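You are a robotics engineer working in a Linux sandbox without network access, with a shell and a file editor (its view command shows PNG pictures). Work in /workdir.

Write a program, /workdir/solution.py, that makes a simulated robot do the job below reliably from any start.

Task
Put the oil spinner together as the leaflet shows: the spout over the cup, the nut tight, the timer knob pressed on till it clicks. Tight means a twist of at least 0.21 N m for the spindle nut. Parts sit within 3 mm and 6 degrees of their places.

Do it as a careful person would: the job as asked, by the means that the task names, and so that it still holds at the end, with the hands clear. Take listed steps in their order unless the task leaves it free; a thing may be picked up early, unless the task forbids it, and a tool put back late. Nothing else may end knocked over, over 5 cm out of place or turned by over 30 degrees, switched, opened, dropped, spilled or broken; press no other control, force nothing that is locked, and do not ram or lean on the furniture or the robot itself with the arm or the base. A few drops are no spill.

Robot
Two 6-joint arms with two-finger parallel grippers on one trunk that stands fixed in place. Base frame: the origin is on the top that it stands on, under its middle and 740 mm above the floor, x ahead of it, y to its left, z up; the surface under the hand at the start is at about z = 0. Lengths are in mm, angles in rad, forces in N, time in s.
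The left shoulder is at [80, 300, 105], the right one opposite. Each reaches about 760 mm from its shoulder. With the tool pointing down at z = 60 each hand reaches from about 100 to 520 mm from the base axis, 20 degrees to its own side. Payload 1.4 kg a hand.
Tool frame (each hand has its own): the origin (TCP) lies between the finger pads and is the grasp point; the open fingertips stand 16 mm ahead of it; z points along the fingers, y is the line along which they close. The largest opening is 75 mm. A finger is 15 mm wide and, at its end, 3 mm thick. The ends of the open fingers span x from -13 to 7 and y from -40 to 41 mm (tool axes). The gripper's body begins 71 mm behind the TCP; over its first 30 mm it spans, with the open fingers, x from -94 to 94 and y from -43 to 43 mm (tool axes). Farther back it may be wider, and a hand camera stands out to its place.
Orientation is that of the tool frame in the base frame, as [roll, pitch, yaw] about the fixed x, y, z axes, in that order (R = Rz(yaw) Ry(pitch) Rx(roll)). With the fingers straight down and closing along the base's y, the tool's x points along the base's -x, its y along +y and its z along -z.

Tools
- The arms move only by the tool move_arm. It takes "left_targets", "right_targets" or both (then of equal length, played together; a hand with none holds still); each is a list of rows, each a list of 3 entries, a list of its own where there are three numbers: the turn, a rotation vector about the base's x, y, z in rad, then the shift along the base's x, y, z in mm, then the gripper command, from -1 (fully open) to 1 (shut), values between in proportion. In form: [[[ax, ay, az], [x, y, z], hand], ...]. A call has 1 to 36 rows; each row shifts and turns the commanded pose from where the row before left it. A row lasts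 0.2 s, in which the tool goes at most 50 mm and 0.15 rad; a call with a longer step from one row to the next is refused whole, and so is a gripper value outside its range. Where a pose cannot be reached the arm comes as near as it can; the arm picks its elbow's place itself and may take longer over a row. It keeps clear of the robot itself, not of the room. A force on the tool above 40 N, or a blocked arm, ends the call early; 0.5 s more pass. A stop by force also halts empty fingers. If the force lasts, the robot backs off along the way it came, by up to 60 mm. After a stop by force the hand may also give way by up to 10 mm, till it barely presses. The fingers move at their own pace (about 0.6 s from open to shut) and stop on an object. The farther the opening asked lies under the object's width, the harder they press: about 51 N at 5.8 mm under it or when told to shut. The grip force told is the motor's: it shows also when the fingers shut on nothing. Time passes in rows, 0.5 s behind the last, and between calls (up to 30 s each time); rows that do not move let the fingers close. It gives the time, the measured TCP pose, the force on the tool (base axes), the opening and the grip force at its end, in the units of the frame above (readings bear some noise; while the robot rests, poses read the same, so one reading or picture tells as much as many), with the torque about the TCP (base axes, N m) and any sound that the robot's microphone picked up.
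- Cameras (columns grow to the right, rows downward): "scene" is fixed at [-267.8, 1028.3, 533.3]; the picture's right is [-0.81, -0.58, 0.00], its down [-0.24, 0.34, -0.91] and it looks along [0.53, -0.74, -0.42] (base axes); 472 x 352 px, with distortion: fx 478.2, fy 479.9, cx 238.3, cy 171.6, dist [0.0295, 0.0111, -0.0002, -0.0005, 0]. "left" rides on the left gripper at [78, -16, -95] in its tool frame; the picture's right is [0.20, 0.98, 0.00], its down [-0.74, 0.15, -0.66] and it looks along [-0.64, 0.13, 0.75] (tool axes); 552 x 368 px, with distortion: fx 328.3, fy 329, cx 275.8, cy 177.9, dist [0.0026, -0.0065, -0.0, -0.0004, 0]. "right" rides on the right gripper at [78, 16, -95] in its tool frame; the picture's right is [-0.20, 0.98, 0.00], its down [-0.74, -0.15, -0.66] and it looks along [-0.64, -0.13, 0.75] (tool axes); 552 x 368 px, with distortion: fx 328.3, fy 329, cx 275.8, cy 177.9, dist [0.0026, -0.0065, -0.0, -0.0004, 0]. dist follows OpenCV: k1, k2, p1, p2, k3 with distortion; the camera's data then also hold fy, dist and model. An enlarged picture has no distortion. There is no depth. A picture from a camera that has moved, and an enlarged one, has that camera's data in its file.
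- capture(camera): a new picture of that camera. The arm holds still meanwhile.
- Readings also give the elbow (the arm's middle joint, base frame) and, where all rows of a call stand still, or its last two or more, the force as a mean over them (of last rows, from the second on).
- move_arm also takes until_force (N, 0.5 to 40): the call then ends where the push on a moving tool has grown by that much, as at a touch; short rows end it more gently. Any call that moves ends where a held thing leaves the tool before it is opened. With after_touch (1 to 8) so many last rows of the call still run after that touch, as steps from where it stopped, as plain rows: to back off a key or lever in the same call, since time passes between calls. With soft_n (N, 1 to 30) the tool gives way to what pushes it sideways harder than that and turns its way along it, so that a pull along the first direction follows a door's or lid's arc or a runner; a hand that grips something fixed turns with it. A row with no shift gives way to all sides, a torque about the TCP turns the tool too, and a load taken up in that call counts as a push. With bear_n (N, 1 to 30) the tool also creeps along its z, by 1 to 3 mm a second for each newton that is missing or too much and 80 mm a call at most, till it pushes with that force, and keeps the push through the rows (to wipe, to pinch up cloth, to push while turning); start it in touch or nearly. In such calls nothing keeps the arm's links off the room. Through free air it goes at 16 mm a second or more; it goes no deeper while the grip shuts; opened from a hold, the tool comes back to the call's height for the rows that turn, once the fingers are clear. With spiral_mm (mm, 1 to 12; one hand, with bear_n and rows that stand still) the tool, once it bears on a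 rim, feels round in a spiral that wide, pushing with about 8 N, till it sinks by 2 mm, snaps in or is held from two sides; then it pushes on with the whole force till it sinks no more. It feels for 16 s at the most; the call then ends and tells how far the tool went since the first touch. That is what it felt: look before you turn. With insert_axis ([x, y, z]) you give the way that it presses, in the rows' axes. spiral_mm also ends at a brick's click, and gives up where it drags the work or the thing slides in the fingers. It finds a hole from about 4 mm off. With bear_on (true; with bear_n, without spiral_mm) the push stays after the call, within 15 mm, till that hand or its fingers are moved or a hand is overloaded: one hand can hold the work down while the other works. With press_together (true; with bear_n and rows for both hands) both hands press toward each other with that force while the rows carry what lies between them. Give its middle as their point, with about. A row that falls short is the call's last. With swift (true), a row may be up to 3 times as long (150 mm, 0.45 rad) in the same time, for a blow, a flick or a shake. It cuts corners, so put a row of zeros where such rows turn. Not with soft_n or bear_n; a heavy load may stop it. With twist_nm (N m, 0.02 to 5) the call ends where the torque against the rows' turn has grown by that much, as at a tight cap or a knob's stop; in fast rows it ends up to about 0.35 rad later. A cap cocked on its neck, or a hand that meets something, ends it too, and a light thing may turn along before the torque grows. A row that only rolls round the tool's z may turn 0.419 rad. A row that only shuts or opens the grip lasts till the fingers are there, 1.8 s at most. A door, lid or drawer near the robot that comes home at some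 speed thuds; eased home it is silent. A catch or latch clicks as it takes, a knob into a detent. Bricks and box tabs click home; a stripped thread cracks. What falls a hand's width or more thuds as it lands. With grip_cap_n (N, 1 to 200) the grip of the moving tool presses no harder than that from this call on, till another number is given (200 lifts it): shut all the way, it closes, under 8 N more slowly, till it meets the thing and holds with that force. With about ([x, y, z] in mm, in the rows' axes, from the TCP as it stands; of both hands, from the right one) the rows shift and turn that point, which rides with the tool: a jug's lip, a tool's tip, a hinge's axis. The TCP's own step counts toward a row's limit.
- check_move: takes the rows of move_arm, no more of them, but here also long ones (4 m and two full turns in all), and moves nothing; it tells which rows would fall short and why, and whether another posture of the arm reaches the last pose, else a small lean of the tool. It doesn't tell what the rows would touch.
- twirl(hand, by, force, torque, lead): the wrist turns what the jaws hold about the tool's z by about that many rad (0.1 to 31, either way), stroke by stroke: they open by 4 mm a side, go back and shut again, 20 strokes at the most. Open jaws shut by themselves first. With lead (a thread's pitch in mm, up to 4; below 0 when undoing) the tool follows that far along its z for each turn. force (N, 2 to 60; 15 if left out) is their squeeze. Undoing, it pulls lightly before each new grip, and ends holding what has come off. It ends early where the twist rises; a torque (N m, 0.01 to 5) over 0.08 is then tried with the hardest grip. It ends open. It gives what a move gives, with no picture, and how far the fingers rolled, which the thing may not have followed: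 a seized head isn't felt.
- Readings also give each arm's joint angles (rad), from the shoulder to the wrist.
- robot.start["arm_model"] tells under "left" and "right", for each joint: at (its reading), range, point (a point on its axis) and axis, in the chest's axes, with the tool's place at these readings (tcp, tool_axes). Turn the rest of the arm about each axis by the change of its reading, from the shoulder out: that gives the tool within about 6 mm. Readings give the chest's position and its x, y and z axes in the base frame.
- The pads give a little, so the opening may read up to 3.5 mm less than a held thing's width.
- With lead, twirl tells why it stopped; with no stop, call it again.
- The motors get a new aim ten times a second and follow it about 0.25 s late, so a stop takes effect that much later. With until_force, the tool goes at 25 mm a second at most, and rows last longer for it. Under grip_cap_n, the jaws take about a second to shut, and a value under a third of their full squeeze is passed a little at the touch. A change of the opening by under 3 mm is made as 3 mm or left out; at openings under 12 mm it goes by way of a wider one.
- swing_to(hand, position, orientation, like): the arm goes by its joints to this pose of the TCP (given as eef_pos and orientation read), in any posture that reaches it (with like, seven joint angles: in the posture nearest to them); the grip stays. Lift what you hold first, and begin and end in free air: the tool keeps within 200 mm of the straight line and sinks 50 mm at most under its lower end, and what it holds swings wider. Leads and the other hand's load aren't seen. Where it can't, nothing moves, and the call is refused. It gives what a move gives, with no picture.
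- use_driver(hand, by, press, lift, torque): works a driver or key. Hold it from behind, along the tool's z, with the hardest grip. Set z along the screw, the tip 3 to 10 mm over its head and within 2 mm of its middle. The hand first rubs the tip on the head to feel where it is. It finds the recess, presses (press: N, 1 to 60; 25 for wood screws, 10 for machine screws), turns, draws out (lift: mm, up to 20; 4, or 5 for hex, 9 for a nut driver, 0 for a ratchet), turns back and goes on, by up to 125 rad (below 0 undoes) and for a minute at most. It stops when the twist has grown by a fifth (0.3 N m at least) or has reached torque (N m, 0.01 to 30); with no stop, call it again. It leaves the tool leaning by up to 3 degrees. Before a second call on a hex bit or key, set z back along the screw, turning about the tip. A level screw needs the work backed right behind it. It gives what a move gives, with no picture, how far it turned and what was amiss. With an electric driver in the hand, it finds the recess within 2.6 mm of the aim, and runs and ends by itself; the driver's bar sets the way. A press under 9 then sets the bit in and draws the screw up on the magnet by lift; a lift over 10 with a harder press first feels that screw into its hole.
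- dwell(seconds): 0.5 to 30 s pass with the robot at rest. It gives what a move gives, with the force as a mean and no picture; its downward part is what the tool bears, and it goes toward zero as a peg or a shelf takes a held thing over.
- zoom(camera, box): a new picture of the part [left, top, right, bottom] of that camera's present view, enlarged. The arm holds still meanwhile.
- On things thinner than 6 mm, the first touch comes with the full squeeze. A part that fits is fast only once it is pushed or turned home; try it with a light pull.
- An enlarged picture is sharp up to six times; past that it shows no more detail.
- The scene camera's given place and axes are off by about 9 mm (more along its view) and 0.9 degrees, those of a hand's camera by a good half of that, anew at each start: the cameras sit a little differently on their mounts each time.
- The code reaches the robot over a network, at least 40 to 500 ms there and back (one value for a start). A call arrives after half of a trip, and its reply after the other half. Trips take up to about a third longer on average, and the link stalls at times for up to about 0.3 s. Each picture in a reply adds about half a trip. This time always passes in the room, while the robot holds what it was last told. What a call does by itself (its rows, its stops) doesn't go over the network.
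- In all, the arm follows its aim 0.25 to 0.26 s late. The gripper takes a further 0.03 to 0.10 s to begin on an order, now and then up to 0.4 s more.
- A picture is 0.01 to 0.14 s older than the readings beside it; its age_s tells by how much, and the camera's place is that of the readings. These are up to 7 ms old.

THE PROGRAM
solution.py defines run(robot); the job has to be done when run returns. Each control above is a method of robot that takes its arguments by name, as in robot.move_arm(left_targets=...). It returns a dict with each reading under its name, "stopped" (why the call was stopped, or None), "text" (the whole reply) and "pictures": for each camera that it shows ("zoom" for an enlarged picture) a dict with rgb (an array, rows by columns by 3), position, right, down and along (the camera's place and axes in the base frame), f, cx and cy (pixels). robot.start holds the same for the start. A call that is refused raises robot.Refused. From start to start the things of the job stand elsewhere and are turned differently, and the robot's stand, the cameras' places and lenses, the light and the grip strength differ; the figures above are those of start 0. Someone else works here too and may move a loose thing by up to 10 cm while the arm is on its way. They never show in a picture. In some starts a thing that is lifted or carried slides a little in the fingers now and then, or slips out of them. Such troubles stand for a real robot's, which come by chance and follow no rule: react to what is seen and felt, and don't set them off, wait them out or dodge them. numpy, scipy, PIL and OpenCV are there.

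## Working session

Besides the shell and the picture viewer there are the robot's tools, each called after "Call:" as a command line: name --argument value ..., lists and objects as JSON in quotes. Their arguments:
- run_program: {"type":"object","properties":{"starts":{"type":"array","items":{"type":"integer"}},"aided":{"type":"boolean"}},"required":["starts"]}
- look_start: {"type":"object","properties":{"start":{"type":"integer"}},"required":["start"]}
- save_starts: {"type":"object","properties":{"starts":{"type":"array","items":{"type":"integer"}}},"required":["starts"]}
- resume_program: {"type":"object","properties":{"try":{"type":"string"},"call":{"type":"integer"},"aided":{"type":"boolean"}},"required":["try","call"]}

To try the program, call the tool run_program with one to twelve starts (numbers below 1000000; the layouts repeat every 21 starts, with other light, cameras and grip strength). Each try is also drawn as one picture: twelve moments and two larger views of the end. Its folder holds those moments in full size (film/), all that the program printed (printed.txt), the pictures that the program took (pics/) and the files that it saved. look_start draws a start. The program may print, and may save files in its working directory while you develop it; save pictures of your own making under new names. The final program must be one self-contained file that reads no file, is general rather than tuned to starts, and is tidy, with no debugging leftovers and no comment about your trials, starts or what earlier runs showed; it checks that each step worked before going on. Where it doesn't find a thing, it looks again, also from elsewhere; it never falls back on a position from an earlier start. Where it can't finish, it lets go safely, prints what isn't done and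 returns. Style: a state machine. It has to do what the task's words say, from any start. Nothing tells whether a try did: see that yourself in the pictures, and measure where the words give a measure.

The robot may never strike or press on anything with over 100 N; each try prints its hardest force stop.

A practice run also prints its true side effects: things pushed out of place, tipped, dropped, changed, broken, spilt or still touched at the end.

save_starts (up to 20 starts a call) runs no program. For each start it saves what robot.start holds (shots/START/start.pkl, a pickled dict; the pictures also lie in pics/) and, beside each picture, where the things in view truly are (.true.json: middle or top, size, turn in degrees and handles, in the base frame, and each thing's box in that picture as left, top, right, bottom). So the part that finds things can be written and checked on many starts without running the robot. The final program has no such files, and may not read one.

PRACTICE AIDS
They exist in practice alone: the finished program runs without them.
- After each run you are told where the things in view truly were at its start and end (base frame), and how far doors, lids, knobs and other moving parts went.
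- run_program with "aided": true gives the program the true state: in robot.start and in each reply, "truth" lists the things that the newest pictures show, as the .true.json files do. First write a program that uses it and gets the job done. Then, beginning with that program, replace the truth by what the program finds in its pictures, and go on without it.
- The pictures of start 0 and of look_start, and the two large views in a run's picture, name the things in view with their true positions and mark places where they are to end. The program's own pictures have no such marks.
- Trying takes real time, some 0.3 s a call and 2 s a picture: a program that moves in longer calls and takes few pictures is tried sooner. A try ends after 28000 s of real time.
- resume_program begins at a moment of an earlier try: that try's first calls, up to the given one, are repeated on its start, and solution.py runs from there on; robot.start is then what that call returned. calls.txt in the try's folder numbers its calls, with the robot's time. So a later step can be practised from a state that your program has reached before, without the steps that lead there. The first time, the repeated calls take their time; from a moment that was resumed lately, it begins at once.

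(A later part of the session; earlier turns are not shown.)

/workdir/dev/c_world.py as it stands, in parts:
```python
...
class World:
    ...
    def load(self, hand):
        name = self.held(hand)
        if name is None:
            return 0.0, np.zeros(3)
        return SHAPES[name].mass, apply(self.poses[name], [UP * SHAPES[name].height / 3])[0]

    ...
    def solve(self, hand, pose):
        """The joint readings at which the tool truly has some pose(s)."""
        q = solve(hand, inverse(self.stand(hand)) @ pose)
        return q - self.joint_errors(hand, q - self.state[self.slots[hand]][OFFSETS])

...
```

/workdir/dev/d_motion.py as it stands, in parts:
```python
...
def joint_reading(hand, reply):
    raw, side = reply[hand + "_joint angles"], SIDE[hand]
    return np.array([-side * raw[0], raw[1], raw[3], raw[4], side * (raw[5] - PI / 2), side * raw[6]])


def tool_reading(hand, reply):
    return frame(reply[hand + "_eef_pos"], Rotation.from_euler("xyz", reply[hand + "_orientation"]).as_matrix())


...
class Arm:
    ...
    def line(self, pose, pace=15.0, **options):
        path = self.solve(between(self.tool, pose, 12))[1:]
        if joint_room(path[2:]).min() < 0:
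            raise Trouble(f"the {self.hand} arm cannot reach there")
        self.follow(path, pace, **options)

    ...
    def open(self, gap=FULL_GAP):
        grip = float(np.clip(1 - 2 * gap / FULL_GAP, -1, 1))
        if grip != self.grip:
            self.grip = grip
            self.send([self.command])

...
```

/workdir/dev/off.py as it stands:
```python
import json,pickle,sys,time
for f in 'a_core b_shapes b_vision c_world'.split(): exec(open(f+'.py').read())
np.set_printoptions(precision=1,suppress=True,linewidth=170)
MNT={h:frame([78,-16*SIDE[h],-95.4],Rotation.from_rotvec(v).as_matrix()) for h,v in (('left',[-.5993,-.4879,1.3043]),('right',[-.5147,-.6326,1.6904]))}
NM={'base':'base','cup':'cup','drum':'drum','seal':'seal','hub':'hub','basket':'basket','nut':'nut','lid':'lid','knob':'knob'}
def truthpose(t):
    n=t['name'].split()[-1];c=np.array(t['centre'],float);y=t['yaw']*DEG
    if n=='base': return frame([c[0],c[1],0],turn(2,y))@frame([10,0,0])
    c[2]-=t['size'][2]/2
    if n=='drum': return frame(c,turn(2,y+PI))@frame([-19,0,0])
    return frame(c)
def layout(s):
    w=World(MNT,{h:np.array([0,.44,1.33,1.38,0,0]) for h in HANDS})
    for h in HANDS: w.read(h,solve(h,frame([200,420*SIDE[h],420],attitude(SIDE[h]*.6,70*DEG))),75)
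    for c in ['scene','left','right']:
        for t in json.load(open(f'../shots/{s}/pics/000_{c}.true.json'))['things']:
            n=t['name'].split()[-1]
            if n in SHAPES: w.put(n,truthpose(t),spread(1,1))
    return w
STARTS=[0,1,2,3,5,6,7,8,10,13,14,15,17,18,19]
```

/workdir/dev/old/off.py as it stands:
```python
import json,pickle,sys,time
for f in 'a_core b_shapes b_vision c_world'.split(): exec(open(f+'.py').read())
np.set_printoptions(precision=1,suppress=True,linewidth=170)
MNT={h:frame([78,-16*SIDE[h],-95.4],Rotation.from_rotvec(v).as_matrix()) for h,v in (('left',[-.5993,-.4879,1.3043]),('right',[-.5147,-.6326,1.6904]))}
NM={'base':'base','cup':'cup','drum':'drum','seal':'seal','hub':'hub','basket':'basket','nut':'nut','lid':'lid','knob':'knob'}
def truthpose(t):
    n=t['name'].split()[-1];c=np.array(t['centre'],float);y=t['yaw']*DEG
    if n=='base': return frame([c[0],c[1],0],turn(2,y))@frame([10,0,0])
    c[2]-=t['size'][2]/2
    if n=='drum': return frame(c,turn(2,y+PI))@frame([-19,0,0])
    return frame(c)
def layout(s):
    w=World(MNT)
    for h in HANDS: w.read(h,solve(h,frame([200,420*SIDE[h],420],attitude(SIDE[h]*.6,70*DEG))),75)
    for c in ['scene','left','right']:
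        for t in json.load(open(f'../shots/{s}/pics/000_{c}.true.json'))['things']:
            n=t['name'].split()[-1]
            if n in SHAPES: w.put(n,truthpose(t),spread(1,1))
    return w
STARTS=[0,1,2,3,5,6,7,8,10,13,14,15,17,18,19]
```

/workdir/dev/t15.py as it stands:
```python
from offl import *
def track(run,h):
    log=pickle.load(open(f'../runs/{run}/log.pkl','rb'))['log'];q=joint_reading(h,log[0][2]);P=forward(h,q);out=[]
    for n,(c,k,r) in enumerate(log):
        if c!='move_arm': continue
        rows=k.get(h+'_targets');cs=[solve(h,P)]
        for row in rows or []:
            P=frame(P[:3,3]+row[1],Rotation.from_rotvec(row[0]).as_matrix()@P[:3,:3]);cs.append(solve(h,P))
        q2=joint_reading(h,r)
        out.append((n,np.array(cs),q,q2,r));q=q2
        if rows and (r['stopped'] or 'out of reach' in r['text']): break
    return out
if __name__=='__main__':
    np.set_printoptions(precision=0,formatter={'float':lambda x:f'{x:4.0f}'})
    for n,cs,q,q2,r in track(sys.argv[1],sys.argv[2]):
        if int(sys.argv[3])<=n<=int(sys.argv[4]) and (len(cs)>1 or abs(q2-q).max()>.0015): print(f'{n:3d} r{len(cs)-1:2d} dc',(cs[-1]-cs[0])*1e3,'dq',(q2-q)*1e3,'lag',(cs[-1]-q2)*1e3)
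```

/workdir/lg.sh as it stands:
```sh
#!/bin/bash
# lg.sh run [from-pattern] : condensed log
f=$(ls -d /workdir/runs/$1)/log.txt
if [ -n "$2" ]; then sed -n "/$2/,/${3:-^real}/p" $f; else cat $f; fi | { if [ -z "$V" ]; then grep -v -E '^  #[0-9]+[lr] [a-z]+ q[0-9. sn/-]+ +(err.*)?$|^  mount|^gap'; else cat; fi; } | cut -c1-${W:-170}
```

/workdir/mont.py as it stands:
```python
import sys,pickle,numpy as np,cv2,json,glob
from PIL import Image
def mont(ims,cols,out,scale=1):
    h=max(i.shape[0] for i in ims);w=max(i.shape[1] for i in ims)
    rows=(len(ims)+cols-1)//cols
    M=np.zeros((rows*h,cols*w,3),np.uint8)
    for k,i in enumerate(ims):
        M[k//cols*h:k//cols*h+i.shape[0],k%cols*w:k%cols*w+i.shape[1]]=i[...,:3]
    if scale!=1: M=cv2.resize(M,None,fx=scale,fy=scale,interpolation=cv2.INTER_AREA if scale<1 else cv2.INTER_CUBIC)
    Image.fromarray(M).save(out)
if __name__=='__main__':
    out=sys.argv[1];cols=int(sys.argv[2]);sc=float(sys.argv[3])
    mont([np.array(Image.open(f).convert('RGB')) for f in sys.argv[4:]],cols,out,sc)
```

Call:
run_program --starts '[8,17]'

```text
start 8: the program ran to its end; ended at 121 s after 94 calls; force stops 0; side effects: none; picture: runs/014_start8/film.png
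truly, at the start (base frame, mm): spinner motor base middle [370.0, 180.0, 111.0], turned -90.0 degrees; steel drum middle [437.0, 496.0, 72.0], turned -89.0 degrees; perforated basket middle [195.0, -94.0, 43.0], turned -5.0 degrees; rubber seal middle [213.0, 376.0, 14.0], turned -179.0 degrees; brass hub middle [98.0, 444.0, 8.0], turned 110.0 degrees; oil cup middle [217.0, 600.0, 36.0], turned -136.0 degrees; clear lid middle [489.0, -181.0, 38.0], turned 177.0 degrees; spindle nut middle [193.0, -219.0, 20.0], turned 117.0 degrees; timer knob middle [217.0, 487.0, 19.0], turned 134.0 degrees; basket board middle [325.0, -166.0, 4.0], turned -91.0 degrees; drum board middle [367.0, 506.0, 4.0], turned -89.0 degrees; leaflet middle [645.0, 180.0, 133.0], turned -90.0 degrees
truly, at the end (base frame, mm): spinner motor base middle [370.0, 180.0, 111.0], turned -90.0 degrees; steel drum middle [437.0, 496.0, 72.0], turned -89.0 degrees; perforated basket middle [195.0, -94.0, 43.0], turned -5.0 degrees; rubber seal middle [213.0, 376.0, 14.0], turned -179.0 degrees; brass hub middle [98.0, 444.0, 8.0], turned 110.0 degrees; oil cup middle [217.0, 600.0, 36.0], turned -136.0 degrees; clear lid middle [489.0, -181.0, 38.0], turned 177.0 degrees; spindle nut middle [193.0, -219.0, 20.0], turned 117.0 degrees; timer knob middle [217.0, 487.0, 19.0], turned 134.0 degrees; drum board middle [367.0, 506.0, 4.0], turned -89.0 degrees; basket board middle [325.0, -166.0, 4.0], turned -91.0 degrees; leaflet middle [645.0, 180.0, 133.0], turned -90.0 degrees
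real 54s (robot 54) cpu 0 calls 94 pics 0
left to do ['cup', 'drum', 'seal', 'hub', 'basket', 'nut', 'lid', 'knob'] {}

start 17: the program ran to its end; ended at 115 s after 94 calls; force stops 0; side effects: none; picture: runs/014_start17/film.png
truly, at the start (base frame, mm): spinner motor base middle [246.0, -15.0, 111.0], turned 159.0 degrees; steel drum middle [471.0, 299.0, 72.0], turned -175.0 degrees; perforated basket middle [232.0, -324.0, 43.0], turned -46.0 degrees; rubber seal middle [217.0, 289.0, 14.0], turned 62.0 degrees; brass hub middle [288.0, 289.0, 16.0], turned -92.0 degrees; oil cup middle [277.0, 385.0, 36.0], turned -92.0 degrees; clear lid middle [536.0, -364.0, 38.0], turned -81.0 degrees; spindle nut middle [205.0, -479.0, 20.0], turned -132.0 degrees; timer knob middle [212.0, 368.0, 19.0], turned 152.0 degrees; drum board middle [363.0, 296.0, 4.0], turned -92.0 degrees; basket board middle [360.0, -351.0, 4.0], turned -89.0 degrees; orange t-shirt middle [206.0, 568.0, 34.0], its own corners (two of the hem, then the upper outer ends) [[250.0, 554.0, 1.0], [194.0, 551.0, 2.0], [102.0, 546.0, 1.0], [254.0, 619.0, 1.0]], the middle of its top edge [169.0, 572.0, 55.0], 19% lying open; leaflet middle [645.0, -20.0, 133.0], turned -90.0 degrees; folded blue t-shirt middle [600.0, 605.0, 31.0], turned -89.0 degrees; folded blue t-shirt middle [610.0, 609.0, 10.0], turned -91.0 degrees
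truly, at the end (base frame, mm): spinner motor base middle [246.0, -15.0, 111.0], turned 159.0 degrees; steel drum middle [471.0, 299.0, 72.0], turned -175.0 degrees; perforated basket middle [232.0, -324.0, 43.0], turned -46.0 degrees; rubber seal middle [217.0, 289.0, 14.0], turned 62.0 degrees; brass hub middle [288.0, 289.0, 16.0], turned -92.0 degrees; oil cup middle [277.0, 385.0, 36.0], turned -92.0 degrees; clear lid middle [536.0, -364.0, 38.0], turned -81.0 degrees; spindle nut middle [205.0, -479.0, 20.0], turned -132.0 degrees; timer knob middle [212.0, 368.0, 19.0], turned 152.0 degrees; drum board middle [363.0, 296.0, 4.0], turned -92.0 degrees; basket board middle [360.0, -351.0, 4.0], turned -89.0 degrees; orange t-shirt middle [206.0, 568.0, 34.0], its own corners (two of the hem, then the upper outer ends) [[250.0, 554.0, 1.0], [194.0, 551.0, 2.0], [102.0, 546.0, 1.0], [254.0, 619.0, 1.0]], the middle of its top edge [169.0, 572.0, 55.0], 19% lying open
real 54s (robot 54) cpu 0 calls 94 pics 0
left to do ['cup', 'drum', 'seal', 'hub', 'basket', 'nut', 'lid', 'knob'] {}
```

```bash
cd /workdir/dev; cat > t16.py <<'E'
import pickle,numpy as np,cv2,sys
im=np.full((2*2*260,6*260,3),255,np.uint8)
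for i,s in enumerate((8,17)):
    rec=pickle.load(open(f'../runs/014_start{s}/rec.pkl','rb'))
    for k in range(6):
        sc=4 if k else 8
        for r_,tags in enumerate((('slow',),('step','one'))):
            o=np.array([k*260+130,(2*i+r_)*260+130]);R=[r for r in rec if r[0] in tags];P=np.array([[r[2][k],-r[3][k]] for r in R])*sc
            cv2.line(im,tuple(o+[-120,120]),tuple(o+[120,-120]),(200,200,200))
            for a,b,r in zip(P,P[1:],R[1:]):
                col={1:(0,0,255),4:(0,160,0),10:(255,0,0)}[r[1]] if r[0]!='one' else (0,0,0)
                if r_==0: cv2.line(im,tuple(np.int32(o+a)),tuple(np.int32(o+b)),col)
                cv2.circle(im,tuple(np.int32(o+b)),2,col,-1)
cv2.imwrite('../m1.png',im)
np.set_printoptions(formatter={'float':lambda x:f'{x:4.0f}'})
rec=pickle.load(open(f'../runs/014_start8/rec.pkl','rb'))
for r in rec[50:]: print(r[0],r[1],r[2],r[3],r[2]-r[3])
E
python3 t16.py
```

```text
slow 1 [  15   30   30   30   30   30] [  14   24   17   16   14   13] [   1    6   13   14   16   17]
step 1 [ -10  -20  -20  -20  -20  -20] [  -0   -7   -9    1   -7   -8] [ -10  -13  -11  -21  -13  -12]
step 1 [  10   20   20   20   20   20] [   9   13   19   -1    4    3] [   1    7    1   21   16   17]
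step 1 [ -10  -20  -20  -20  -20  -20] [  -0  -11    1   -3  -10   -8] [ -10   -9  -21  -17  -10  -12]
step 1 [  10   20   20   20   20   20] [   7   13   13   -5    5    1] [   3    7    7   25   15   19]
step 1 [  12   24   24   24   24   24] [   9   13   22   -1   14   12] [   3   11    2   25   10   12]
step 1 [  14   28   28   28   28   28] [   9   17   24    8   18   13] [   5   11    4   20   10   15]
step 1 [ -12  -24  -24  -24  -24  -24] [  -1  -18   -9   -3   -8   -9] [ -11   -6  -15  -21  -16  -15]
step 1 [ -14  -28  -28  -28  -28  -28] [  -7  -20  -11  -12  -17  -20] [  -7   -8  -17  -16  -11   -8]
step 4 [ -10  -20  -20  -20  -20  -20] [  -5  -20   -9  -13  -19  -20] [  -5    0  -11   -7   -1   -0]
step 4 [  10   20   20   20   20   20] [  14    6   13    4   -3    1] [  -4   14    7   16   23   19]
step 4 [ -10  -20  -20  -20  -20  -20] [   6   -9   -4   -1  -15  -16] [ -16  -11  -16  -19   -5   -4]
step 4 [  10   20   20   20   20   20] [  13   12    6    6    2    1] [  -3    8   14   14   18   19]
step 4 [  12   24   24   24   24   24] [  13   12   20    8   14   10] [  -1   12    4   16   10   14]
step 4 [  14   28   28   28   28   28] [  14   15   22   13   14   10] [   0   13    6   15   14   18]
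step 4 [ -12  -24  -24  -24  -24  -24] [   6  -21   -6   -6  -19  -16] [ -18   -3  -18  -18   -5   -8]
step 4 [ -14  -28  -28  -28  -28  -28] [  -0  -21  -16   -8  -22  -23] [ -14   -7  -12  -20   -6   -5]
step 10 [ -10  -20  -20  -20  -20  -20] [  -0  -21  -15  -17  -22  -25] [ -10    1   -5   -3    2    5]
step 10 [  10   20   20   20   20   20] [   7    6   17    1    9    6] [   3   14    3   19   11   14]
step 10 [ -10  -20  -20  -20  -20  -20] [  -0   -7   -8   -3  -14  -13] [ -10  -13  -12  -17   -6   -7]
step 10 [  10   20   20   20   20   20] [   7   10   10    1    9    5] [   3   10   10   19   11   15]
step 10 [  12   24   24   24   24   24] [   9   13   26    8   11   12] [   3   11   -2   16   13   12]
step 10 [  14   28   28   28   28   28] [  14   15   34   11   12   12] [   0   13   -6   17   16   16]
step 10 [ -12  -24  -24  -24  -24  -24] [   2  -18   -1  -12  -15  -15] [ -14   -6  -23  -12   -9   -9]
step 10 [ -14  -28  -28  -28  -28  -28] [  -5  -18  -13  -12  -22  -27] [  -9  -10  -15  -16   -6   -1]
one 4 [  10  -28  -28  -28  -28  -28] [   9  -18  -16  -12  -24  -28] [   1  -10  -12  -16   -4   -0]
one 4 [ -10  -28  -28  -28  -28  -28] [   2  -18  -16  -15  -22  -27] [ -12  -10  -12  -13   -6   -1]
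one 4 [ -10   20  -28  -28  -28  -28] [   2    8   -9  -22  -24  -27] [ -12   12  -19   -6   -4   -1]
one 4 [ -10  -20  -28  -28  -28  -28] [  -0  -13  -16  -20  -24  -27] [ -10   -7  -12   -8   -4   -1]
one 4 [ -10  -20   20  -28  -28  -28] [  -0  -16   10  -20  -24  -27] [ -10   -4   10   -8   -4   -1]
one 4 [ -10  -20  -20  -28  -28  -28] [  -0  -14   -4  -20  -24  -27] [ -10   -6  -16   -8   -4   -1]
one 4 [ -10  -20  -20   20  -28  -28] [   2  -20   -4   -6  -28  -28] [ -12    0  -16   26   -0   -0]
one 4 [ -10  -20  -20  -20  -28  -28] [   2  -20   -4   -6  -28  -28] [ -12    0  -16  -14   -0   -0]
one 4 [ -10  -20  -20  -20   20  -28] [  -0  -20   -6  -10   -1  -28] [ -10    0  -14  -10   21   -0]
one 4 [ -10  -20  -20  -20  -20  -28] [  -1  -20   -6  -12   -8  -28] [  -9    0  -14   -8  -12   -0]
one 4 [ -10  -20  -20  -20  -20   20] [  -1  -20   -6  -12  -14    1] [  -9    0  -14   -8   -6   19]
one 4 [ -10  -20  -20  -20  -20  -20] [  -1  -20   -8  -12  -15  -11] [  -9    0  -12   -8   -5   -9]
```

View /workdir/m1.png

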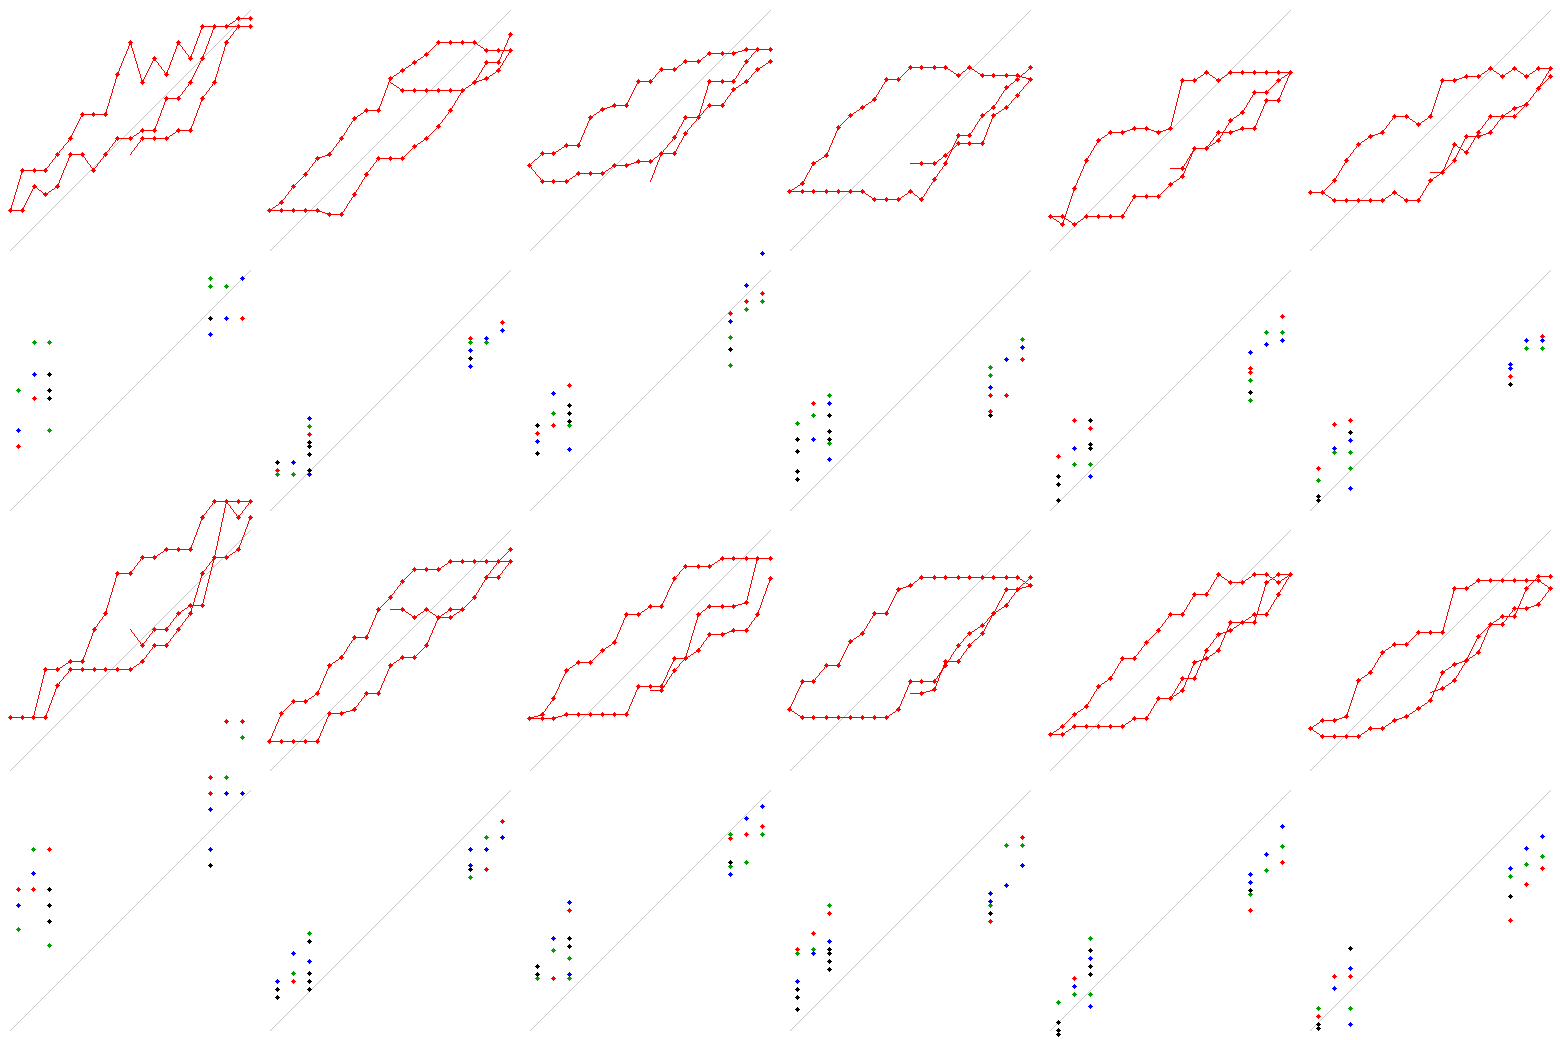

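```bash
cd /workdir/dev; export OMP_NUM_THREADS=1; cat > t17.py <<'E'
from offl import *
np.set_printoptions(formatter={'float':lambda x:f'{x:5.1f}'})
log=pickle.load(open('../runs/014_start8/log.pkl','rb'))['log']
q0=None
for c,k,r in log[8:58]:
    q=joint_reading('left',r);T=tool_reading('left',r);q2=solve('left',T)
    if q0 is None: q0=q;T0=T
    print((q-q0)*1e3,(q2-q)*1e3,T[:3,3]-T0[:3,3],f"{r['time']:.1f}")
E
python3 t17.py
```

```text
[  0.0   0.0   0.0   0.0   0.0   0.0] [ -0.8  -1.5   0.9  -1.3  -0.4   0.0] [  0.0   0.0   0.0] 18.0
[  2.0  -2.0   7.0   0.0   0.0   0.0] [ -2.2   0.7  -0.5   0.1   1.0   1.0] [ -0.6   0.4  -2.0] 19.0
[  2.0  -2.0   7.0   0.0   5.0   3.0] [ -0.8  -0.2   0.9  -0.1  -0.7   0.8] [ -0.8   1.2  -2.2] 19.8
[  2.0  -2.0  12.0   2.0   5.0   9.0] [ -0.7  -1.1   2.5  -2.4   0.9  -0.9] [ -1.3   1.3  -4.0] 20.7
[  3.0  -2.0  16.0   5.0   7.0   9.0] [ -0.2  -0.1  -0.4  -0.2   1.3   0.2] [ -2.3   2.1  -5.2] 21.6
[  3.0  -2.0  25.0   5.0  12.0  10.0] [  1.0  -1.3   0.1  -0.9   0.3  -0.3] [ -3.0   3.1  -7.8] 22.4
[  7.0  -2.0  25.0   5.0  14.0  14.0] [  1.5  -1.0   0.3   0.7  -2.4  -2.1] [ -3.3   4.1  -8.1] 23.3
[  9.0   0.0  25.0  12.0  19.0  16.0] [ -1.3  -0.4   1.2   0.3   0.4   0.7] [ -4.3   5.0  -9.7] 24.2
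[ 14.0   1.0  30.0  14.0  19.0  17.0] [ -2.4   0.4  -1.0  -1.1   1.7   2.7] [ -4.3   6.1 -11.1] 25.1
[ 16.0   3.0  33.0  17.0  22.0  21.0] [ -0.0  -0.3   0.5   0.5  -0.3   0.2] [ -5.4   7.4 -13.3] 25.9
[ 16.0   8.0  33.0  21.0  24.0  26.0] [  0.9   0.1   0.4   0.5  -1.3  -2.2] [ -5.3   7.7 -15.0] 26.8
[ 16.0   8.0  33.0  22.0  24.0  26.0] [  0.3   0.3   0.6  -0.8   0.3  -0.1] [ -5.2   7.7 -15.1] 27.7
[ 16.0   8.0  33.0  22.0  24.0  24.0] [  1.1   1.4  -1.1   1.6  -1.7  -0.3] [ -5.4   7.7 -15.1] 28.6
[ 16.0  10.0  32.0  22.0  24.0  26.0] [  1.1  -0.2  -0.3   1.5  -1.7  -2.3] [ -5.3   7.7 -15.1] 29.5
[ 16.0  10.0  32.0  22.0  24.0  24.0] [  0.7   0.6  -1.8   2.2  -1.4   0.1] [ -5.2   7.6 -14.9] 30.4
[ 12.0  10.0  32.0  24.0  24.0  26.0] [  0.8  -1.5   0.1  -1.5  -0.6  -1.4] [ -5.3   6.7 -14.8] 31.3
[ 14.0  10.0  30.0  22.0  22.0  24.0] [  0.2  -0.8   1.1   0.8   1.7   1.1] [ -5.2   7.1 -14.7] 32.2
[ 10.0   7.0  30.0  24.0  24.0  24.0] [  1.8   1.9  -2.0   1.1  -1.1  -0.3] [ -5.5   6.4 -13.9] 33.0
[ 12.0   5.0  28.0  24.0  22.0  23.0] [ -1.0   0.4   0.0   0.5   1.3   0.1] [ -6.0   6.3 -13.0] 34.0
[  9.0   3.0  28.0  24.0  22.0  23.0] [  0.9  -0.9   1.0  -1.7  -1.8  -2.6] [ -6.2   5.6 -12.3] 34.9
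[ 14.0   1.0  25.0  24.0  10.0  14.0] [ -0.5   1.5  -1.8   1.3   0.2  -0.7] [ -6.4   5.2 -11.0] 35.7
[ 10.0  -7.0  25.0  21.0   9.0  12.0] [ -0.8   0.2  -1.3  -1.0   1.3   1.8] [ -7.0   4.1  -8.3] 36.6
[  5.0  -7.0  19.0  21.0  10.0  14.0] [  0.3  -1.0   3.2  -2.4   0.1  -1.5] [ -6.8   3.1  -7.4] 37.5
[  5.0  -9.0  19.0  16.0  10.0  14.0] [ -1.1   0.1   0.9  -1.2   0.5  -0.3] [ -6.0   2.7  -6.0] 38.4
[  5.0 -14.0  18.0  14.0   9.0  10.0] [  0.5   0.1  -0.2  -0.8  -2.4  -0.7] [ -6.5   2.7  -4.0] 39.2
[  2.0 -18.0  16.0  12.0   9.0   9.0] [ -1.6   0.5   0.2  -1.4  -0.1   1.1] [ -6.5   1.7  -2.3] 40.1
[  0.0 -19.0   9.0   9.0   7.0   7.0] [ -0.9   0.1   0.7  -0.8   0.4   0.1] [ -5.9   1.2   0.4] 41.0
[ -2.0 -23.0   9.0   2.0   2.0   3.0] [  1.2  -1.4   0.1  -0.8  -2.7  -1.1] [ -5.5   0.1   2.7] 41.9
[ -2.0 -26.0   7.0   0.0  -5.0  -2.0] [  0.9  -1.1   1.0  -0.6  -1.2  -0.2] [ -5.6  -0.7   3.9] 42.7
[ -2.0 -30.0   7.0  -5.0 -14.0  -5.0] [ -0.8   0.2  -0.2  -0.3   2.2   0.3] [ -5.1  -2.0   5.5] 43.6
[ -7.0 -32.0   4.0  -7.0 -12.0  -5.0] [  1.3   0.9  -0.2  -0.3  -1.2  -0.3] [ -4.8  -3.0   7.0] 44.5
[ -7.0 -32.0   0.0  -7.0 -12.0  -5.0] [  0.1   0.6  -0.0  -0.2  -1.3  -1.3] [ -4.7  -3.3   8.3] 45.4
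[ -4.0 -32.0   0.0  -7.0 -14.0  -7.0] [  1.0  -0.5   0.6   0.0  -0.6  -0.7] [ -5.0  -2.4   8.3] 46.3
[ -5.0 -32.0   0.0  -7.0 -12.0  -7.0] [ -0.6  -0.3   0.5   0.3  -0.3  -0.3] [ -5.0  -2.7   8.3] 47.1
[ -4.0 -32.0   2.0  -7.0 -12.0  -7.0] [  0.8  -0.8  -0.2  -0.6  -0.5  -0.6] [ -5.0  -2.1   8.1] 48.0
[  0.0 -33.0   2.0  -7.0 -12.0  -7.0] [ -0.7   0.0   0.9  -1.5  -0.2  -0.2] [ -4.9  -1.4   7.9] 48.9
[  0.0 -33.0   2.0  -7.0 -12.0  -7.0] [ -0.7  -0.2   1.6  -1.9  -0.2  -0.2] [ -4.9  -1.4   7.8] 49.8
[ -2.0 -28.0   4.0  -9.0  -7.0  -5.0] [ -0.5  -1.2   0.0   0.1  -0.7  -1.9] [ -4.1  -1.2   6.7] 50.6
[  0.0 -23.0   4.0  -9.0  -7.0  -7.0] [  1.5   0.1   0.8   0.3   0.5   0.7] [ -2.9   0.0   4.9] 51.5
[  2.0 -19.0   5.0  -9.0  -7.0  -7.0] [ -0.1  -0.5  -1.1   0.8  -0.1   0.7] [ -2.3   0.0   4.3] 52.4
[  2.0 -19.0   5.0  -7.0  -4.0  -2.0] [  0.7  -0.8  -1.0  -1.0  -2.3  -1.1] [ -2.4   0.2   4.3] 53.3
[  3.0 -19.0   7.0  -9.0  -2.0   0.0] [  1.9  -2.0   1.9  -0.3  -0.7  -0.8] [ -2.6   1.3   3.2] 54.2
[  3.0 -16.0  11.0  -4.0   5.0   7.0] [ -0.7  -1.3   0.7  -0.6   1.3  -1.0] [ -3.0   1.8   0.9] 55.1
[  7.0 -14.0  16.0   0.0   5.0   5.0] [ -0.5  -1.6   1.4  -0.9   1.9   2.0] [ -3.8   3.0  -1.8] 56.0
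[  7.0 -11.0  16.0   7.0   9.0  10.0] [ -0.5   0.1   0.4  -0.9   1.2   1.1] [ -4.3   3.4  -3.4] 56.9
[  9.0  -7.0  19.0   7.0   9.0  14.0] [ -1.5   0.2  -1.4   0.6  -0.4  -0.7] [ -3.9   3.3  -5.0] 57.7
[ 12.0  -2.0  19.0  12.0  10.0  14.0] [ -0.1  -0.5   1.4  -0.2  -0.6  -0.7] [ -4.2   4.6  -7.4] 58.6
[ 16.0   0.0  23.0  14.0  10.0  14.0] [  0.1  -1.1   0.5  -1.6   0.6  -0.3] [ -4.3   5.9  -8.8] 59.5
[ 16.0   5.0  25.0  19.0  17.0  17.0] [  0.1  -0.4  -0.7  -0.1  -0.5   1.1] [ -4.7   6.7 -11.1] 60.4
[ 17.0   5.0  28.0  21.0  17.0  21.0] [  1.0   1.8  -0.7   1.0   0.3   0.4] [ -5.2   7.2 -12.9] 61.3
```

```bash
cd /workdir/dev; export OMP_NUM_THREADS=1; sed -i "s/        if rows and (r\['stopped'\] or 'out of reach' in r\['text'\]): break/        pass/" t15.py; python3 t15.py 013_start8 left 338 356;  python3 t15.py 013_start0 left 200 234; python3 - <<'E'
import pickle,glob
log=pickle.load(open('../runs/013_start0/log.pkl','rb'))['log']
for n in (208,218,230): print([l for l in log[n][2]['text'].split('\n') if 'reach' in l or 'allow' in l],log[n][2]['stopped'],len(log[n][1]['left_targets']))
p=log[207][2]['pictures']['left'];print({k:v for k,v in p.items() if k!='rgb'})
E
grep -l "STOP" ../runs/0*/log.txt ../runs/0*/printed.txt; grep -h "force" ../runs/00*/printed.txt | head
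```

```text
339 r 1 dc [   0    0    0    0    0    0] dq [   0   -1    4    2    1    2] lag [   3  -10    9   12   14   13]
340 r 6 dc [ 279   31  250 -242  290 -151] dq [ 269   26  246 -222  288 -121] lag [  13   -5   13   -8   16  -18]
342 r 6 dc [  95  -20   98 -134  -21 -115] dq [  89  -11   89 -126   -5 -106] lag [  18  -14   23  -17    0  -26]
343 r 4 dc [   6   -3   10   -2   19   -9] dq [   0    0    0   -1    0   -2] lag [  24  -17   32  -18   19  -33]
344 r 1 dc [   0    0    0    0    0    0] dq [   5    0    1   -4    0   -2] lag [  19  -17   31  -14   19  -31]
345 r 7 dc [ -60  -29 -146  188    5   74] dq [ -47  -26 -111  168    2   48] lag [   7  -19   -3    5   22   -6]
346 r 6 dc [-136 -104 -142  129 -278  169] dq [-135 -103 -142  113 -260  165] lag [   6  -20   -3   22    4   -1]
348 r 1 dc [   0    0    0    0    0    0] dq [   4   -5   -1    0   -5   -1] lag [   2  -15   -2   22    9   -0]
349 r 6 dc [ 105  148  197 -182  273 -145] dq [  92  140  167 -148  247 -123] lag [  15   -7   28  -13   35  -23]
351 r 6 dc [  89  -30   95 -139   15  -96] dq [  84  -20   93 -135   16  -94] lag [  20  -17   30  -16   35  -25]
352 r 4 dc [   3   34    1   36    3   23] dq [   2    0    0   -1    0    0] lag [  21   17   32   21   37   -1]
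353 r 1 dc [   0    0    0    0    0    0] dq [  -2   -1    0   -2    2    0] lag [  23   18   32   23   35   -1]
354 r 7 dc [ -68  -37 -144  197    7   79] dq [ -47  -34 -117  173    9   51] lag [   2   15    4   47   33   26]
355 r 6 dc [ -20 -183 -110  133 -274  125] dq [ -47 -176  -98  118 -225  169] lag [  29    7   -7   62  -15  -18]
200 r26 dc [   9  299 -908  287   -2   -9] dq [  96  330 -782  705  344 -124] lag [   7   25  -37   15   14   -7]
203 r 1 dc [   0    0    0    0    0    0] dq [   0    4   -2    0    2    2] lag [   7   21  -35   15   12   -9]
204 r 6 dc [   0    0 -102    0   -0   -0] dq [   1    7 -115    7    2   -9] lag [   6   14  -22    8   10   -0]
205 r 6 dc [  -0    0 -115    0    0    0] dq [   0    3 -103    2    0    2] lag [   6   11  -34    6   10   -2]
206 r35 dc [2489 -199 1180 -191 -1600 1488] dq [2491 -188 1127 -195 -1566 1474] lag [   4   -0   19   10  -24   11]
208 r35 dc [-2788 -170 -329   86 1016 -123] dq [-1031 -632 -495 -292  608  -83] lag [-1752  462  185  388  384  -29]
209 r 1 dc [   0    0    0    0    0    0] dq [  -2    0    0    0  -21    0] lag [-1750  462  185  388  405  -29]
210 r11 dc [1400  999  202  -34 -1116 -1761] dq [ 291  881 -196  351 -461  -98] lag [-641  579  583    3 -250 -1692]
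212 r 7 dc [-207  730 -834  682 -170 -619] dq [-192  293  -52  -24 -257   61] lag [-657 1016 -199  709 -163 -2372]
214 r 9 dc [ 502 -949  541 -424  353  517] dq [ 330  -55 -358 -112  126  -14] lag [-485  122  699  397   64 -1841]
216 r18 dc [-1815  212 -318 -370  207 1012] dq [-1962 -1058  696  160  939  276] lag [-338 1392 -315 -133 -669 -1105]
218 r23 dc [3059 -671 1156  552  177 -1900] dq [ 215  -51  -26    6   70   80] lag [2506  773  867  413 -561 -3085]
219 r 1 dc [   0    0    0    0    0    0] dq [ -17    0   -3    1   26   21] lag [2523  773  870  412 -587 -3106]
220 r 9 dc [ -40  601  138 -316 -143  165] dq [1003 -244  439 -321 -962  -16] lag [1480 1618  569  416  231 -2925]
222 r22 dc [-347  482 -1000  260 -690  819] dq [ 747 1023 -439  245 -237 -366] lag [ 386 1076    9  431 -222 -1739]
224 r22 dc [  37 -1148  981 -214  749 -606] dq [-1311 -658   26  129  749   94] lag [1734  587  964   89 -222 -2439]
226 r 9 dc [  75  -78  271 -289  476 -416] dq [-684 -143  251  -16  206   10] lag [2492  652  983 -185   48 -2865]
228 r 7 dc [-2015 -487  -19 -404 -400 1807] dq [ -14  481 -166  -19  185 -305] lag [ 491 -316 1130 -570 -537 -753]
230 r36 dc [2026 2781 -5879 1739  544 2403] dq [1222 -359 -265   31 -784 -1065] lag [1295 2823 -4484 1138  791 2715]
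231 r 1 dc [   0    0    0    0    0    0] dq [  16   10    0   44 -107  -90] lag [1279 2813 -4484 1094  898 2805]
232 r11 dc [ 389  101 5716  450  -78 -502] dq [-1850 -164  513  -24 1303 1703] lag [3519 3078  719 1569 -483  600]
233 r30 dc [-564 -313 -2719  -88  350 -4162] dq [ 551 -113  -57 -114 -170 -283] lag [2404 2878 -1943 1595   37 -3279]
234 r15 dc [ -29 -420    0 -588  -42  206] dq [1711  295 -472  136 -1045 -1352] lag [ 663 2164 -1471  871 1040 -1721]
["left hand out of reach, approached as far as the arm can: row 15 (row 15: the arm can't take that pose from this posture; short by 9.0 mm and 0.035 rad)", "left joints allow a turn about the tool's z of: [0.349, -0.175]"] None 35
['left hand out of reach, approached as far as the arm can: row 5 (row 5: joint 6 at its end (1 is at the shoulder); short by 6.0 mm and 0.052 rad)', "left joints allow a turn about the tool's z of: [1.571, 0.0]"] None 23
['left hand out of reach, approached as far as the arm can: row 7 (row 7: joint 4 at its end (1 is at the shoulder); short by 3.0 mm and 0.017 rad)', "left joints allow a turn about the tool's z of: [0.175, 0.0]"] None 36
{'position': array([168.3, 565.8, 313.1]), 'right': array([ 0.381 , -0.8586,  0.3432]), 'down': array([-0.91  , -0.4138, -0.0248]), 'along': array([ 0.1633, -0.3029, -0.939 ]), 'f': 328.3, 'cx': 275.8, 'cy': 177.9, 'fy': 329.0, 'dist': array([ 0.0026, -0.0065, -0.    , -0.0004,  0.    ]), 'model': 'radial', 'age_s': 0.026}
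../runs/013_start0/log.txt
../runs/013_start8/log.txt
left_contact_force: [-1.5, 1.0, -0.4]
left_gripper_force: 0.0
right_contact_force: [-2.7, 0.4, -1.4]
right_gripper_force: 0.2
dict_keys(['stopped', 'text', 'time', 'left_eef_pos', 'left_orientation', 'left_contact_force', 'left_ft_torque', 'left_finger_gap', 'left_gripper_force', 'left_joint angles', 'left_elbow', 'right_eef_pos', 'right_orientation', 'right_contact_force', 'right_ft_torque', 'right_finger_gap', 'right_gripper_force', 'right_joint angles', 'right_elbow', 'right hand out of reach, approached as far as the arm can', "left joints allow a turn about the tool's z of", "right joints allow a turn about the tool's z of", 'chest position', 'chest axes', 'head pan, tilt', 'truth', 'pictures']) dict_keys([])
left_contact_force: [-0.3, 0.1, -1.2]
left_gripper_force: 0.1
right_contact_force: [-3.0, -1.5, 0.4]
right_gripper_force: 0.1
```

```bash
cd /workdir; V=1 ./lg.sh 013_start8 "== carry cup #66" "== lower cup" | head -60; cd dev; python3 t15.py 013_start8 left 88 116; cd ..; V=1 ./lg.sh 013_start3 "== carry drum" "== recover" | head -20;  V=1 ./lg.sh 013_start3 "== find_sp" "== fetch cup" | cut -c1-110 | head -70
```

```text
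== carry cup #66 t150
gap 54.8 9.6
  #68l base q0.56 s2 n20 6/-/-/-/5/-/4  err [3.6 3.9 0. ] tilt 0.0/0 yaw -0.3
  #68l cup q0.75 s0 n91 7/9  err [ 4.9  0.6 -3.1] tilt 0.6/1
gap 54.8 9.7
  #70l base q0.37 s3 n65 3/-/-/-/3/-/6/6 REJ 
  #70l cup q0.78 s0 n93 7/9  err [ 4.3  0.1 -4.4] tilt 0.8/1
  #72r base q0.77 s3 n58 8/9/-/-/-/3  err [3.7 4.2 0. ] tilt 0.1/0 yaw -0.2
  #74r base q0.58 s1 n44 5/-/-/-/-/-/6/9  err [3.7 4.2 0. ] tilt 0.1/0 yaw -0.2
  #74r cup q0.82 s2 n42 8/8  err [ 5.8  0.8 -1.9] tilt 1.0/1
  #75l base q0.32 s4 n67 2/-/-/-/5/-/6/6 REJ 
  #75l cup q0.79 s1 n92 7/9  err [ 5.8  0.8 -1.9] tilt 1.0/1
  #80r base q0.56 s3 n43 5/-/-/-/-/-/6/9  err [4.  4.1 0. ] tilt 0.1/0 yaw -0.2
  #80r cup q0.77 s6 n44 8/7  err [ 6.   2.3 -1.7] tilt 0.5/1
  #81l base q0.30 s6 n66 2/-/-/-/3/-/6/5 REJ 
  #81l cup q0.66 s5 n91 7/7  err [ 6.1  2.1 -1.6] tilt 0.5/1
align [0.8 2.1 0.4 0.4 0.4 0.7] doubt 1.02
  #83r base q0.37 s1 n41 2/-/-/-/-/-/6/8 REJ 
  #83r cup q0.85 s14 n40 9/8  err [ 5.6  1.3 -2.5] tilt 0.3/1
  #84l base q0.27 s6 n67 1/-/-/-/3/-/5/6 REJ 
  #84l cup q0.70 s3 n92 7/7  err [ 5.6  1.1 -2.5] tilt 0.4/1
  #89r base q0.37 s1 n37 2/-/-/-/-/-/7/7 REJ 
  #89r cup q0.81 s3 n43 8/7  err [ 5.7  2.3 -2. ] tilt 0.6/0
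  #90l base q0.28 s5 n68 2/-/-/-/0/-/6/6 REJ 
  #90l cup q0.69 s2 n91 7/7  err [ 5.7  2.2 -2. ] tilt 0.6/0
align [-0.7  2.1  0.2  0.6  0.2 -1.4] doubt 1.07
  #95r base q0.34 s0 n40 1/-/-/-/-/-/6/9 REJ 
  #95r cup q0.26 s1 n47 4/0 REJ 
  #96l base q0.25 s5 n55 1/-/-/-/1/-/6/6 REJ 
  #96l cup q0.21 s2 n92 2/2 REJ 
  #101r base q0.35 s0 n40 1/-/-/-/-/-/6/9 REJ 
  #101r cup q0.74 s20 n44 9/4  err [-2.  -6.9  6.6] tilt 5.8/0
  #102l base q0.26 s5 n58 1/-/-/-/0/-/6/6 REJ 
  #102l cup q0.16 s2 n78 0/3 REJ 
align [11.3 -8.5 -7.2 -4.6 -3.5 -0. ] doubt 1.63
  #107r base q0.34 s0 n40 1/-/-/-/-/-/6/9 REJ 
  #107r cup q0.26 s11 n51 2/4 REJ 
  #108l base q0.23 s2 n60 1/-/-/-/1/-/6/6 REJ 
  #108l cup q0.36 s15 n83 4/4 REJ 
  #113r base q0.34 s0 n40 1/-/-/-/-/-/6/9 REJ 
  #113r cup q0.80 s19 n52 8/8  err [ 4.1 -1.8 -2.3] tilt 12.5/14
  #114l base q0.25 s5 n44 2/-/-/-/-/-/-/6 REJ 
  #114l cup q0.74 s7 n85 6/9  err [ 7.   0.9 -3.3] tilt 13.1/14
align [-4.1 26.9 -3.4 10.  -8.5  8. ] doubt 0.96
cup: it does not line up
== recover cup #114 t214
gap 54.2 6.4
== carry cup #115 t217
gap 54.2 6.4
  #117l base q0.54 s2 n74 3/-/6/5/3  err [4.1 4.1 0. ] tilt 0.1/0 yaw 0.0
  #117l cup q0.73 s0 n85 6/9  err [ 5.7 -1.1 -2.8] tilt 0.6/1
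gap 54.2 6.2
  #119l base q0.42 s2 n108 1/-/6/-/4/-/5/4 REJ 
  #119l cup q0.74 s0 n84 6/9  err [ 6.3  0.7 -2.1] tilt 0.9/1
  #119l lid q0.32 s3 n34 3/6/2 REJ 
  #121r base q0.75 s0 n63 7/9/-/-/-/3  err [4.  4.1 0. ] tilt 0.1/0 yaw -0.0
  #123r base q0.52 s1 n43 5/-/-/-/-/-/5/6  err [4.2 4.2 0. ] tilt 0.1/0 yaw 0.0
  #123r cup q0.73 s1 n85 6/10  err [ 5.2 -0.  -2.7] tilt 0.7/1
  #124l base q0.44 s4 n108 3/-/6/-/3/-/5/4  err [4.4 4.2 0. ] tilt 0.1/0 yaw -0.0
  #124l cup q0.74 s0 n84 7/8  err [ 4.6 -0.6 -3.1] tilt 0.7/1
 88 r 4 dc [   6    5   36  -40   17    2] dq [   3    0   10  -21    2   -2] lag [   7   -9   16  -12   -5   11]
 91 r 4 dc [   2  -21   16  -19   -5   33] dq [   2   -7   18  -23   -2   32] lag [   7  -23   13   -8   -7   12]
 92 r 4 dc [  -9   -5  -34   38    4    1] dq [  -5   -7  -11   17    0   12] lag [   3  -21  -10   14   -3    1]
 93 r 4 dc [   8   24   36  -39    1  -22] dq [   5    0   21  -28    0   -4] lag [   6    3    5    3   -2  -16]
 94 r 4 dc [ -10    4  -39   34    1   -7] dq [  -7    2  -24   25    0   -7] lag [   3    5  -10   12   -1  -16]
 97 r 4 dc [   9   -1   38  -37    1    5] dq [   7    0    1   -4    0   -3] lag [   5    3   27  -21    0   -8]
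 98 r 4 dc [ -11   -1   10   -2    1   17] dq [  -5   -2    9  -10   -7    2] lag [  -1    4   27  -12    8    7]
 99 r 4 dc [  13    3    1   34    8    1] dq [   7    2    0    2    0    0] lag [   5    5   28   20   17    8]
100 r 4 dc [ -14   -0    1    6    8    1] dq [  -6   -2    2    0   -2    1] lag [  -3    7   26   26   27    9]
103 r 6 dc [  17  -91   25  -82   30  -31] dq [   6  -63   40  -32   33  -12] lag [   8  -21   11  -24   24  -10]
104 r 4 dc [  -8   -1  -32  -16  -19   23] dq [  -2   -2   -2   -5   -2   11] lag [   1  -20  -19  -35    7    2]
105 r 4 dc [   6   19  -14  -11   -2  -26] dq [   2    2  -19    2    0   -4] lag [   5   -3  -14  -48    5  -20]
106 r 4 dc [  -9  -10   35  -13   -2   -4] dq [  -6   -2    7   -9   -7   -2] lag [   1  -11   13  -52   10  -22]
109 r 4 dc [  14    5  -34   -4   17   -1] dq [   6    0   -2   -2    2   -1] lag [  10   -6  -19  -55   25  -22]
110 r 4 dc [  -9    6   -1   -2    3   -0] dq [   0    0    0    0    0    0] lag [   1    0  -20  -57   28  -23]
111 r 4 dc [  -4    6   -1   -2    3   -0] dq [  -6    0    0   -1    0    0] lag [   3    6  -21  -58   30  -23]
112 r 4 dc [  15    0   -1   -1    3   -0] dq [  11    2  -10  -37   11  -11] lag [   6    4  -11  -22   22  -12]
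115 r 8 dc [  -6  -46 -150  160    1   12] dq [  -2  -24 -143  122   14    0] lag [   3  -17  -18   16    9    0]
116 r 7 dc [ -88  151 -329  421  193 -107] dq [ -75  129 -337  428  188  -99] lag [ -10    5  -10    9   14   -8]
== carry drum #196 t390
gap 4.8 57.8
  #198l drum q0.97 s2 n25 10/-/9  err [ 2.2 -6.3 -9.7] tilt 11.0/12 yaw -2.8
  #200r base q0.71 s4 n116 9/9/7/6/6/4/3/4  err [6.  0.3 0.1] tilt 0.1/0 yaw -0.5
  #200r cup q0.71 s2 n16 5/10  err [ 4.  -0.3 -0.9] tilt 0.2/0
  #202r base q0.61 s6 n104 3/10/7/5/7/3/4/3  err [6.  0.4 0.1] tilt 0.1/0 yaw -0.5
  #202r drum q0.74 s16 n58 9/-/7/8  err [ 0.7  6.5 -6.4] tilt 10.3/12 yaw -6.4
  #203l drum q0.93 s3 n27 9/-/9  err [ 0.6  6.4 -6.1] tilt 10.6/12 yaw -6.9
drum: the left arm cannot reach there
== recover drum #203 t407
== carry drum #203 t407
drum: it cannot be seated as it is held
== recover drum #203 t407
== carry drum #203 t407
drum: it cannot be seated as it is held
== recover drum #203 t407
== find_spinner base #6 t15
  mount left q0.55 s1 n59 8/3 [ 1.5 -2.1 12.   0.2  0.2 -0. ]
  mount left q0.86 s3 n59 9/9 [ 1.1 -2.4 12.3  0.2  0.3  0.2]
  #16r NEW base q0.74 s2 n74 10/9/6/8/8/2/2/0 [284.7 -97.4   0. ] err [3.1 1.1 0. ] tilt 0.0/0 yaw -1.0
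  #18r base q0.61 s1 n75 7/9/8/9/5/2/1/1  err [3.6 0.9 0. ] tilt 0.0/0 yaw -0.3
  #20r base q0.64 s1 n144 8/9/5/-/4/2/6/5  err [4.7 0.8 0. ] tilt 0.0/0 yaw -0.6
  #22r base q0.72 s6 n134 9/8/6/-/7/1/5/3  err [ 5.2 -0.1  0. ] tilt 0.0/0 yaw -1.2
  #25l base q0.59 s1 n164 5/7/7/7/6/3/4/4  err [ 4.3 -0.3  0. ] tilt 0.0/0 yaw -1.2
  #27l base q0.67 s2 n148 8/6/7/-/6/3/3/6  err [3.5 0.3 0. ] tilt 0.0/0 yaw -0.7
== survey base #27 t61
  #30r NEW basket q0.80 s0 n118 8/9/7/8/4 [ 218.8 -546.8    3. ] err [ 0.4  0.2 -5. ] tilt 0.7/0
  #30r NEW lid q0.64 s3 n90 7/8/6 [ 518.2 -545.2    4. ] err [ 4.1  0.1 -2.1] tilt 5.0/5
  #32r NEW nut q0.92 s3 n36 10/-/8 [ 125.3 -364.8   -3.1] err [-1.8  1.1 -3.1] tilt 0.4/0
  #36r base q0.80 s1 n21 8  err [3.8 0.  0. ] tilt 0.1/0 yaw -0.5
  #39l NEW drum q0.77 s1 n147 8/9/5 [439.8 173.8   7.2] err [ 0.1 -0.4 -0.8] tilt 0.3/0 yaw -83.7
  #39l NEW hub q0.85 s0 n51 9/7 [242.9 160.9   2.1] err [ 2.9  3.3 -5.9] tilt 3.1/0
  #39l NEW seal q0.83 s2 n53 9/5 [137.9 215.1  -1.2] err [ 2.7  3.3 -1.2] tilt 2.3/0
  #41l NEW cup q0.82 s1 n78 8/9 [286.2 319.6   1. ] err [ 6.4  6.  -7. ] tilt 0.9/0
  #45l base q0.56 s1 n48 3/8/-/-/8/5/7  err [4.9 0.2 0. ] tilt 0.1/0 yaw -0.4
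  #49l hub q0.38 s4 n58 3/7 REJ 
  #54r base q0.62 s3 n72 8/-/7/-/6/-/2/1  err [2.7 1.  0. ] tilt 0.1/0 yaw -0.0
  #56r base q0.80 s1 n46 7/9/-/-/-/2  err [2.8 1.2 0. ] tilt 0.1/0 yaw 0.0
  #62r base q0.90 s0 n16 9  err [2.4 1.4 0. ] tilt 0.1/0 yaw -0.1
  #66r base q0.71 s1 n123 7/9/7/-/6/4/5/8  err [2.2 1.3 0. ] tilt 0.1/0 yaw -0.1
  #69l base q0.38 s1 n23 4 REJ 
== choose base #79 t199
  #81l cup q0.69 s1 n102 6/8  err [ 2.8  5.6 -4.7] tilt 0.4/0
== fetch cup #81 t203 left lean 25 m20 rest [230.  50.   4.]
```

```bash
cd /workdir; ls runs/013_start17/o0[0-3]*; python3 mont.py m1.png 4 0.7 $(ls runs/013_start17/o0[0-3]*.jpg | head -12)
```

```text
runs/013_start17/o031l.jpg
runs/013_start17/o033l.jpg
runs/013_start17/o036r.jpg
runs/013_start17/o038r.jpg
```

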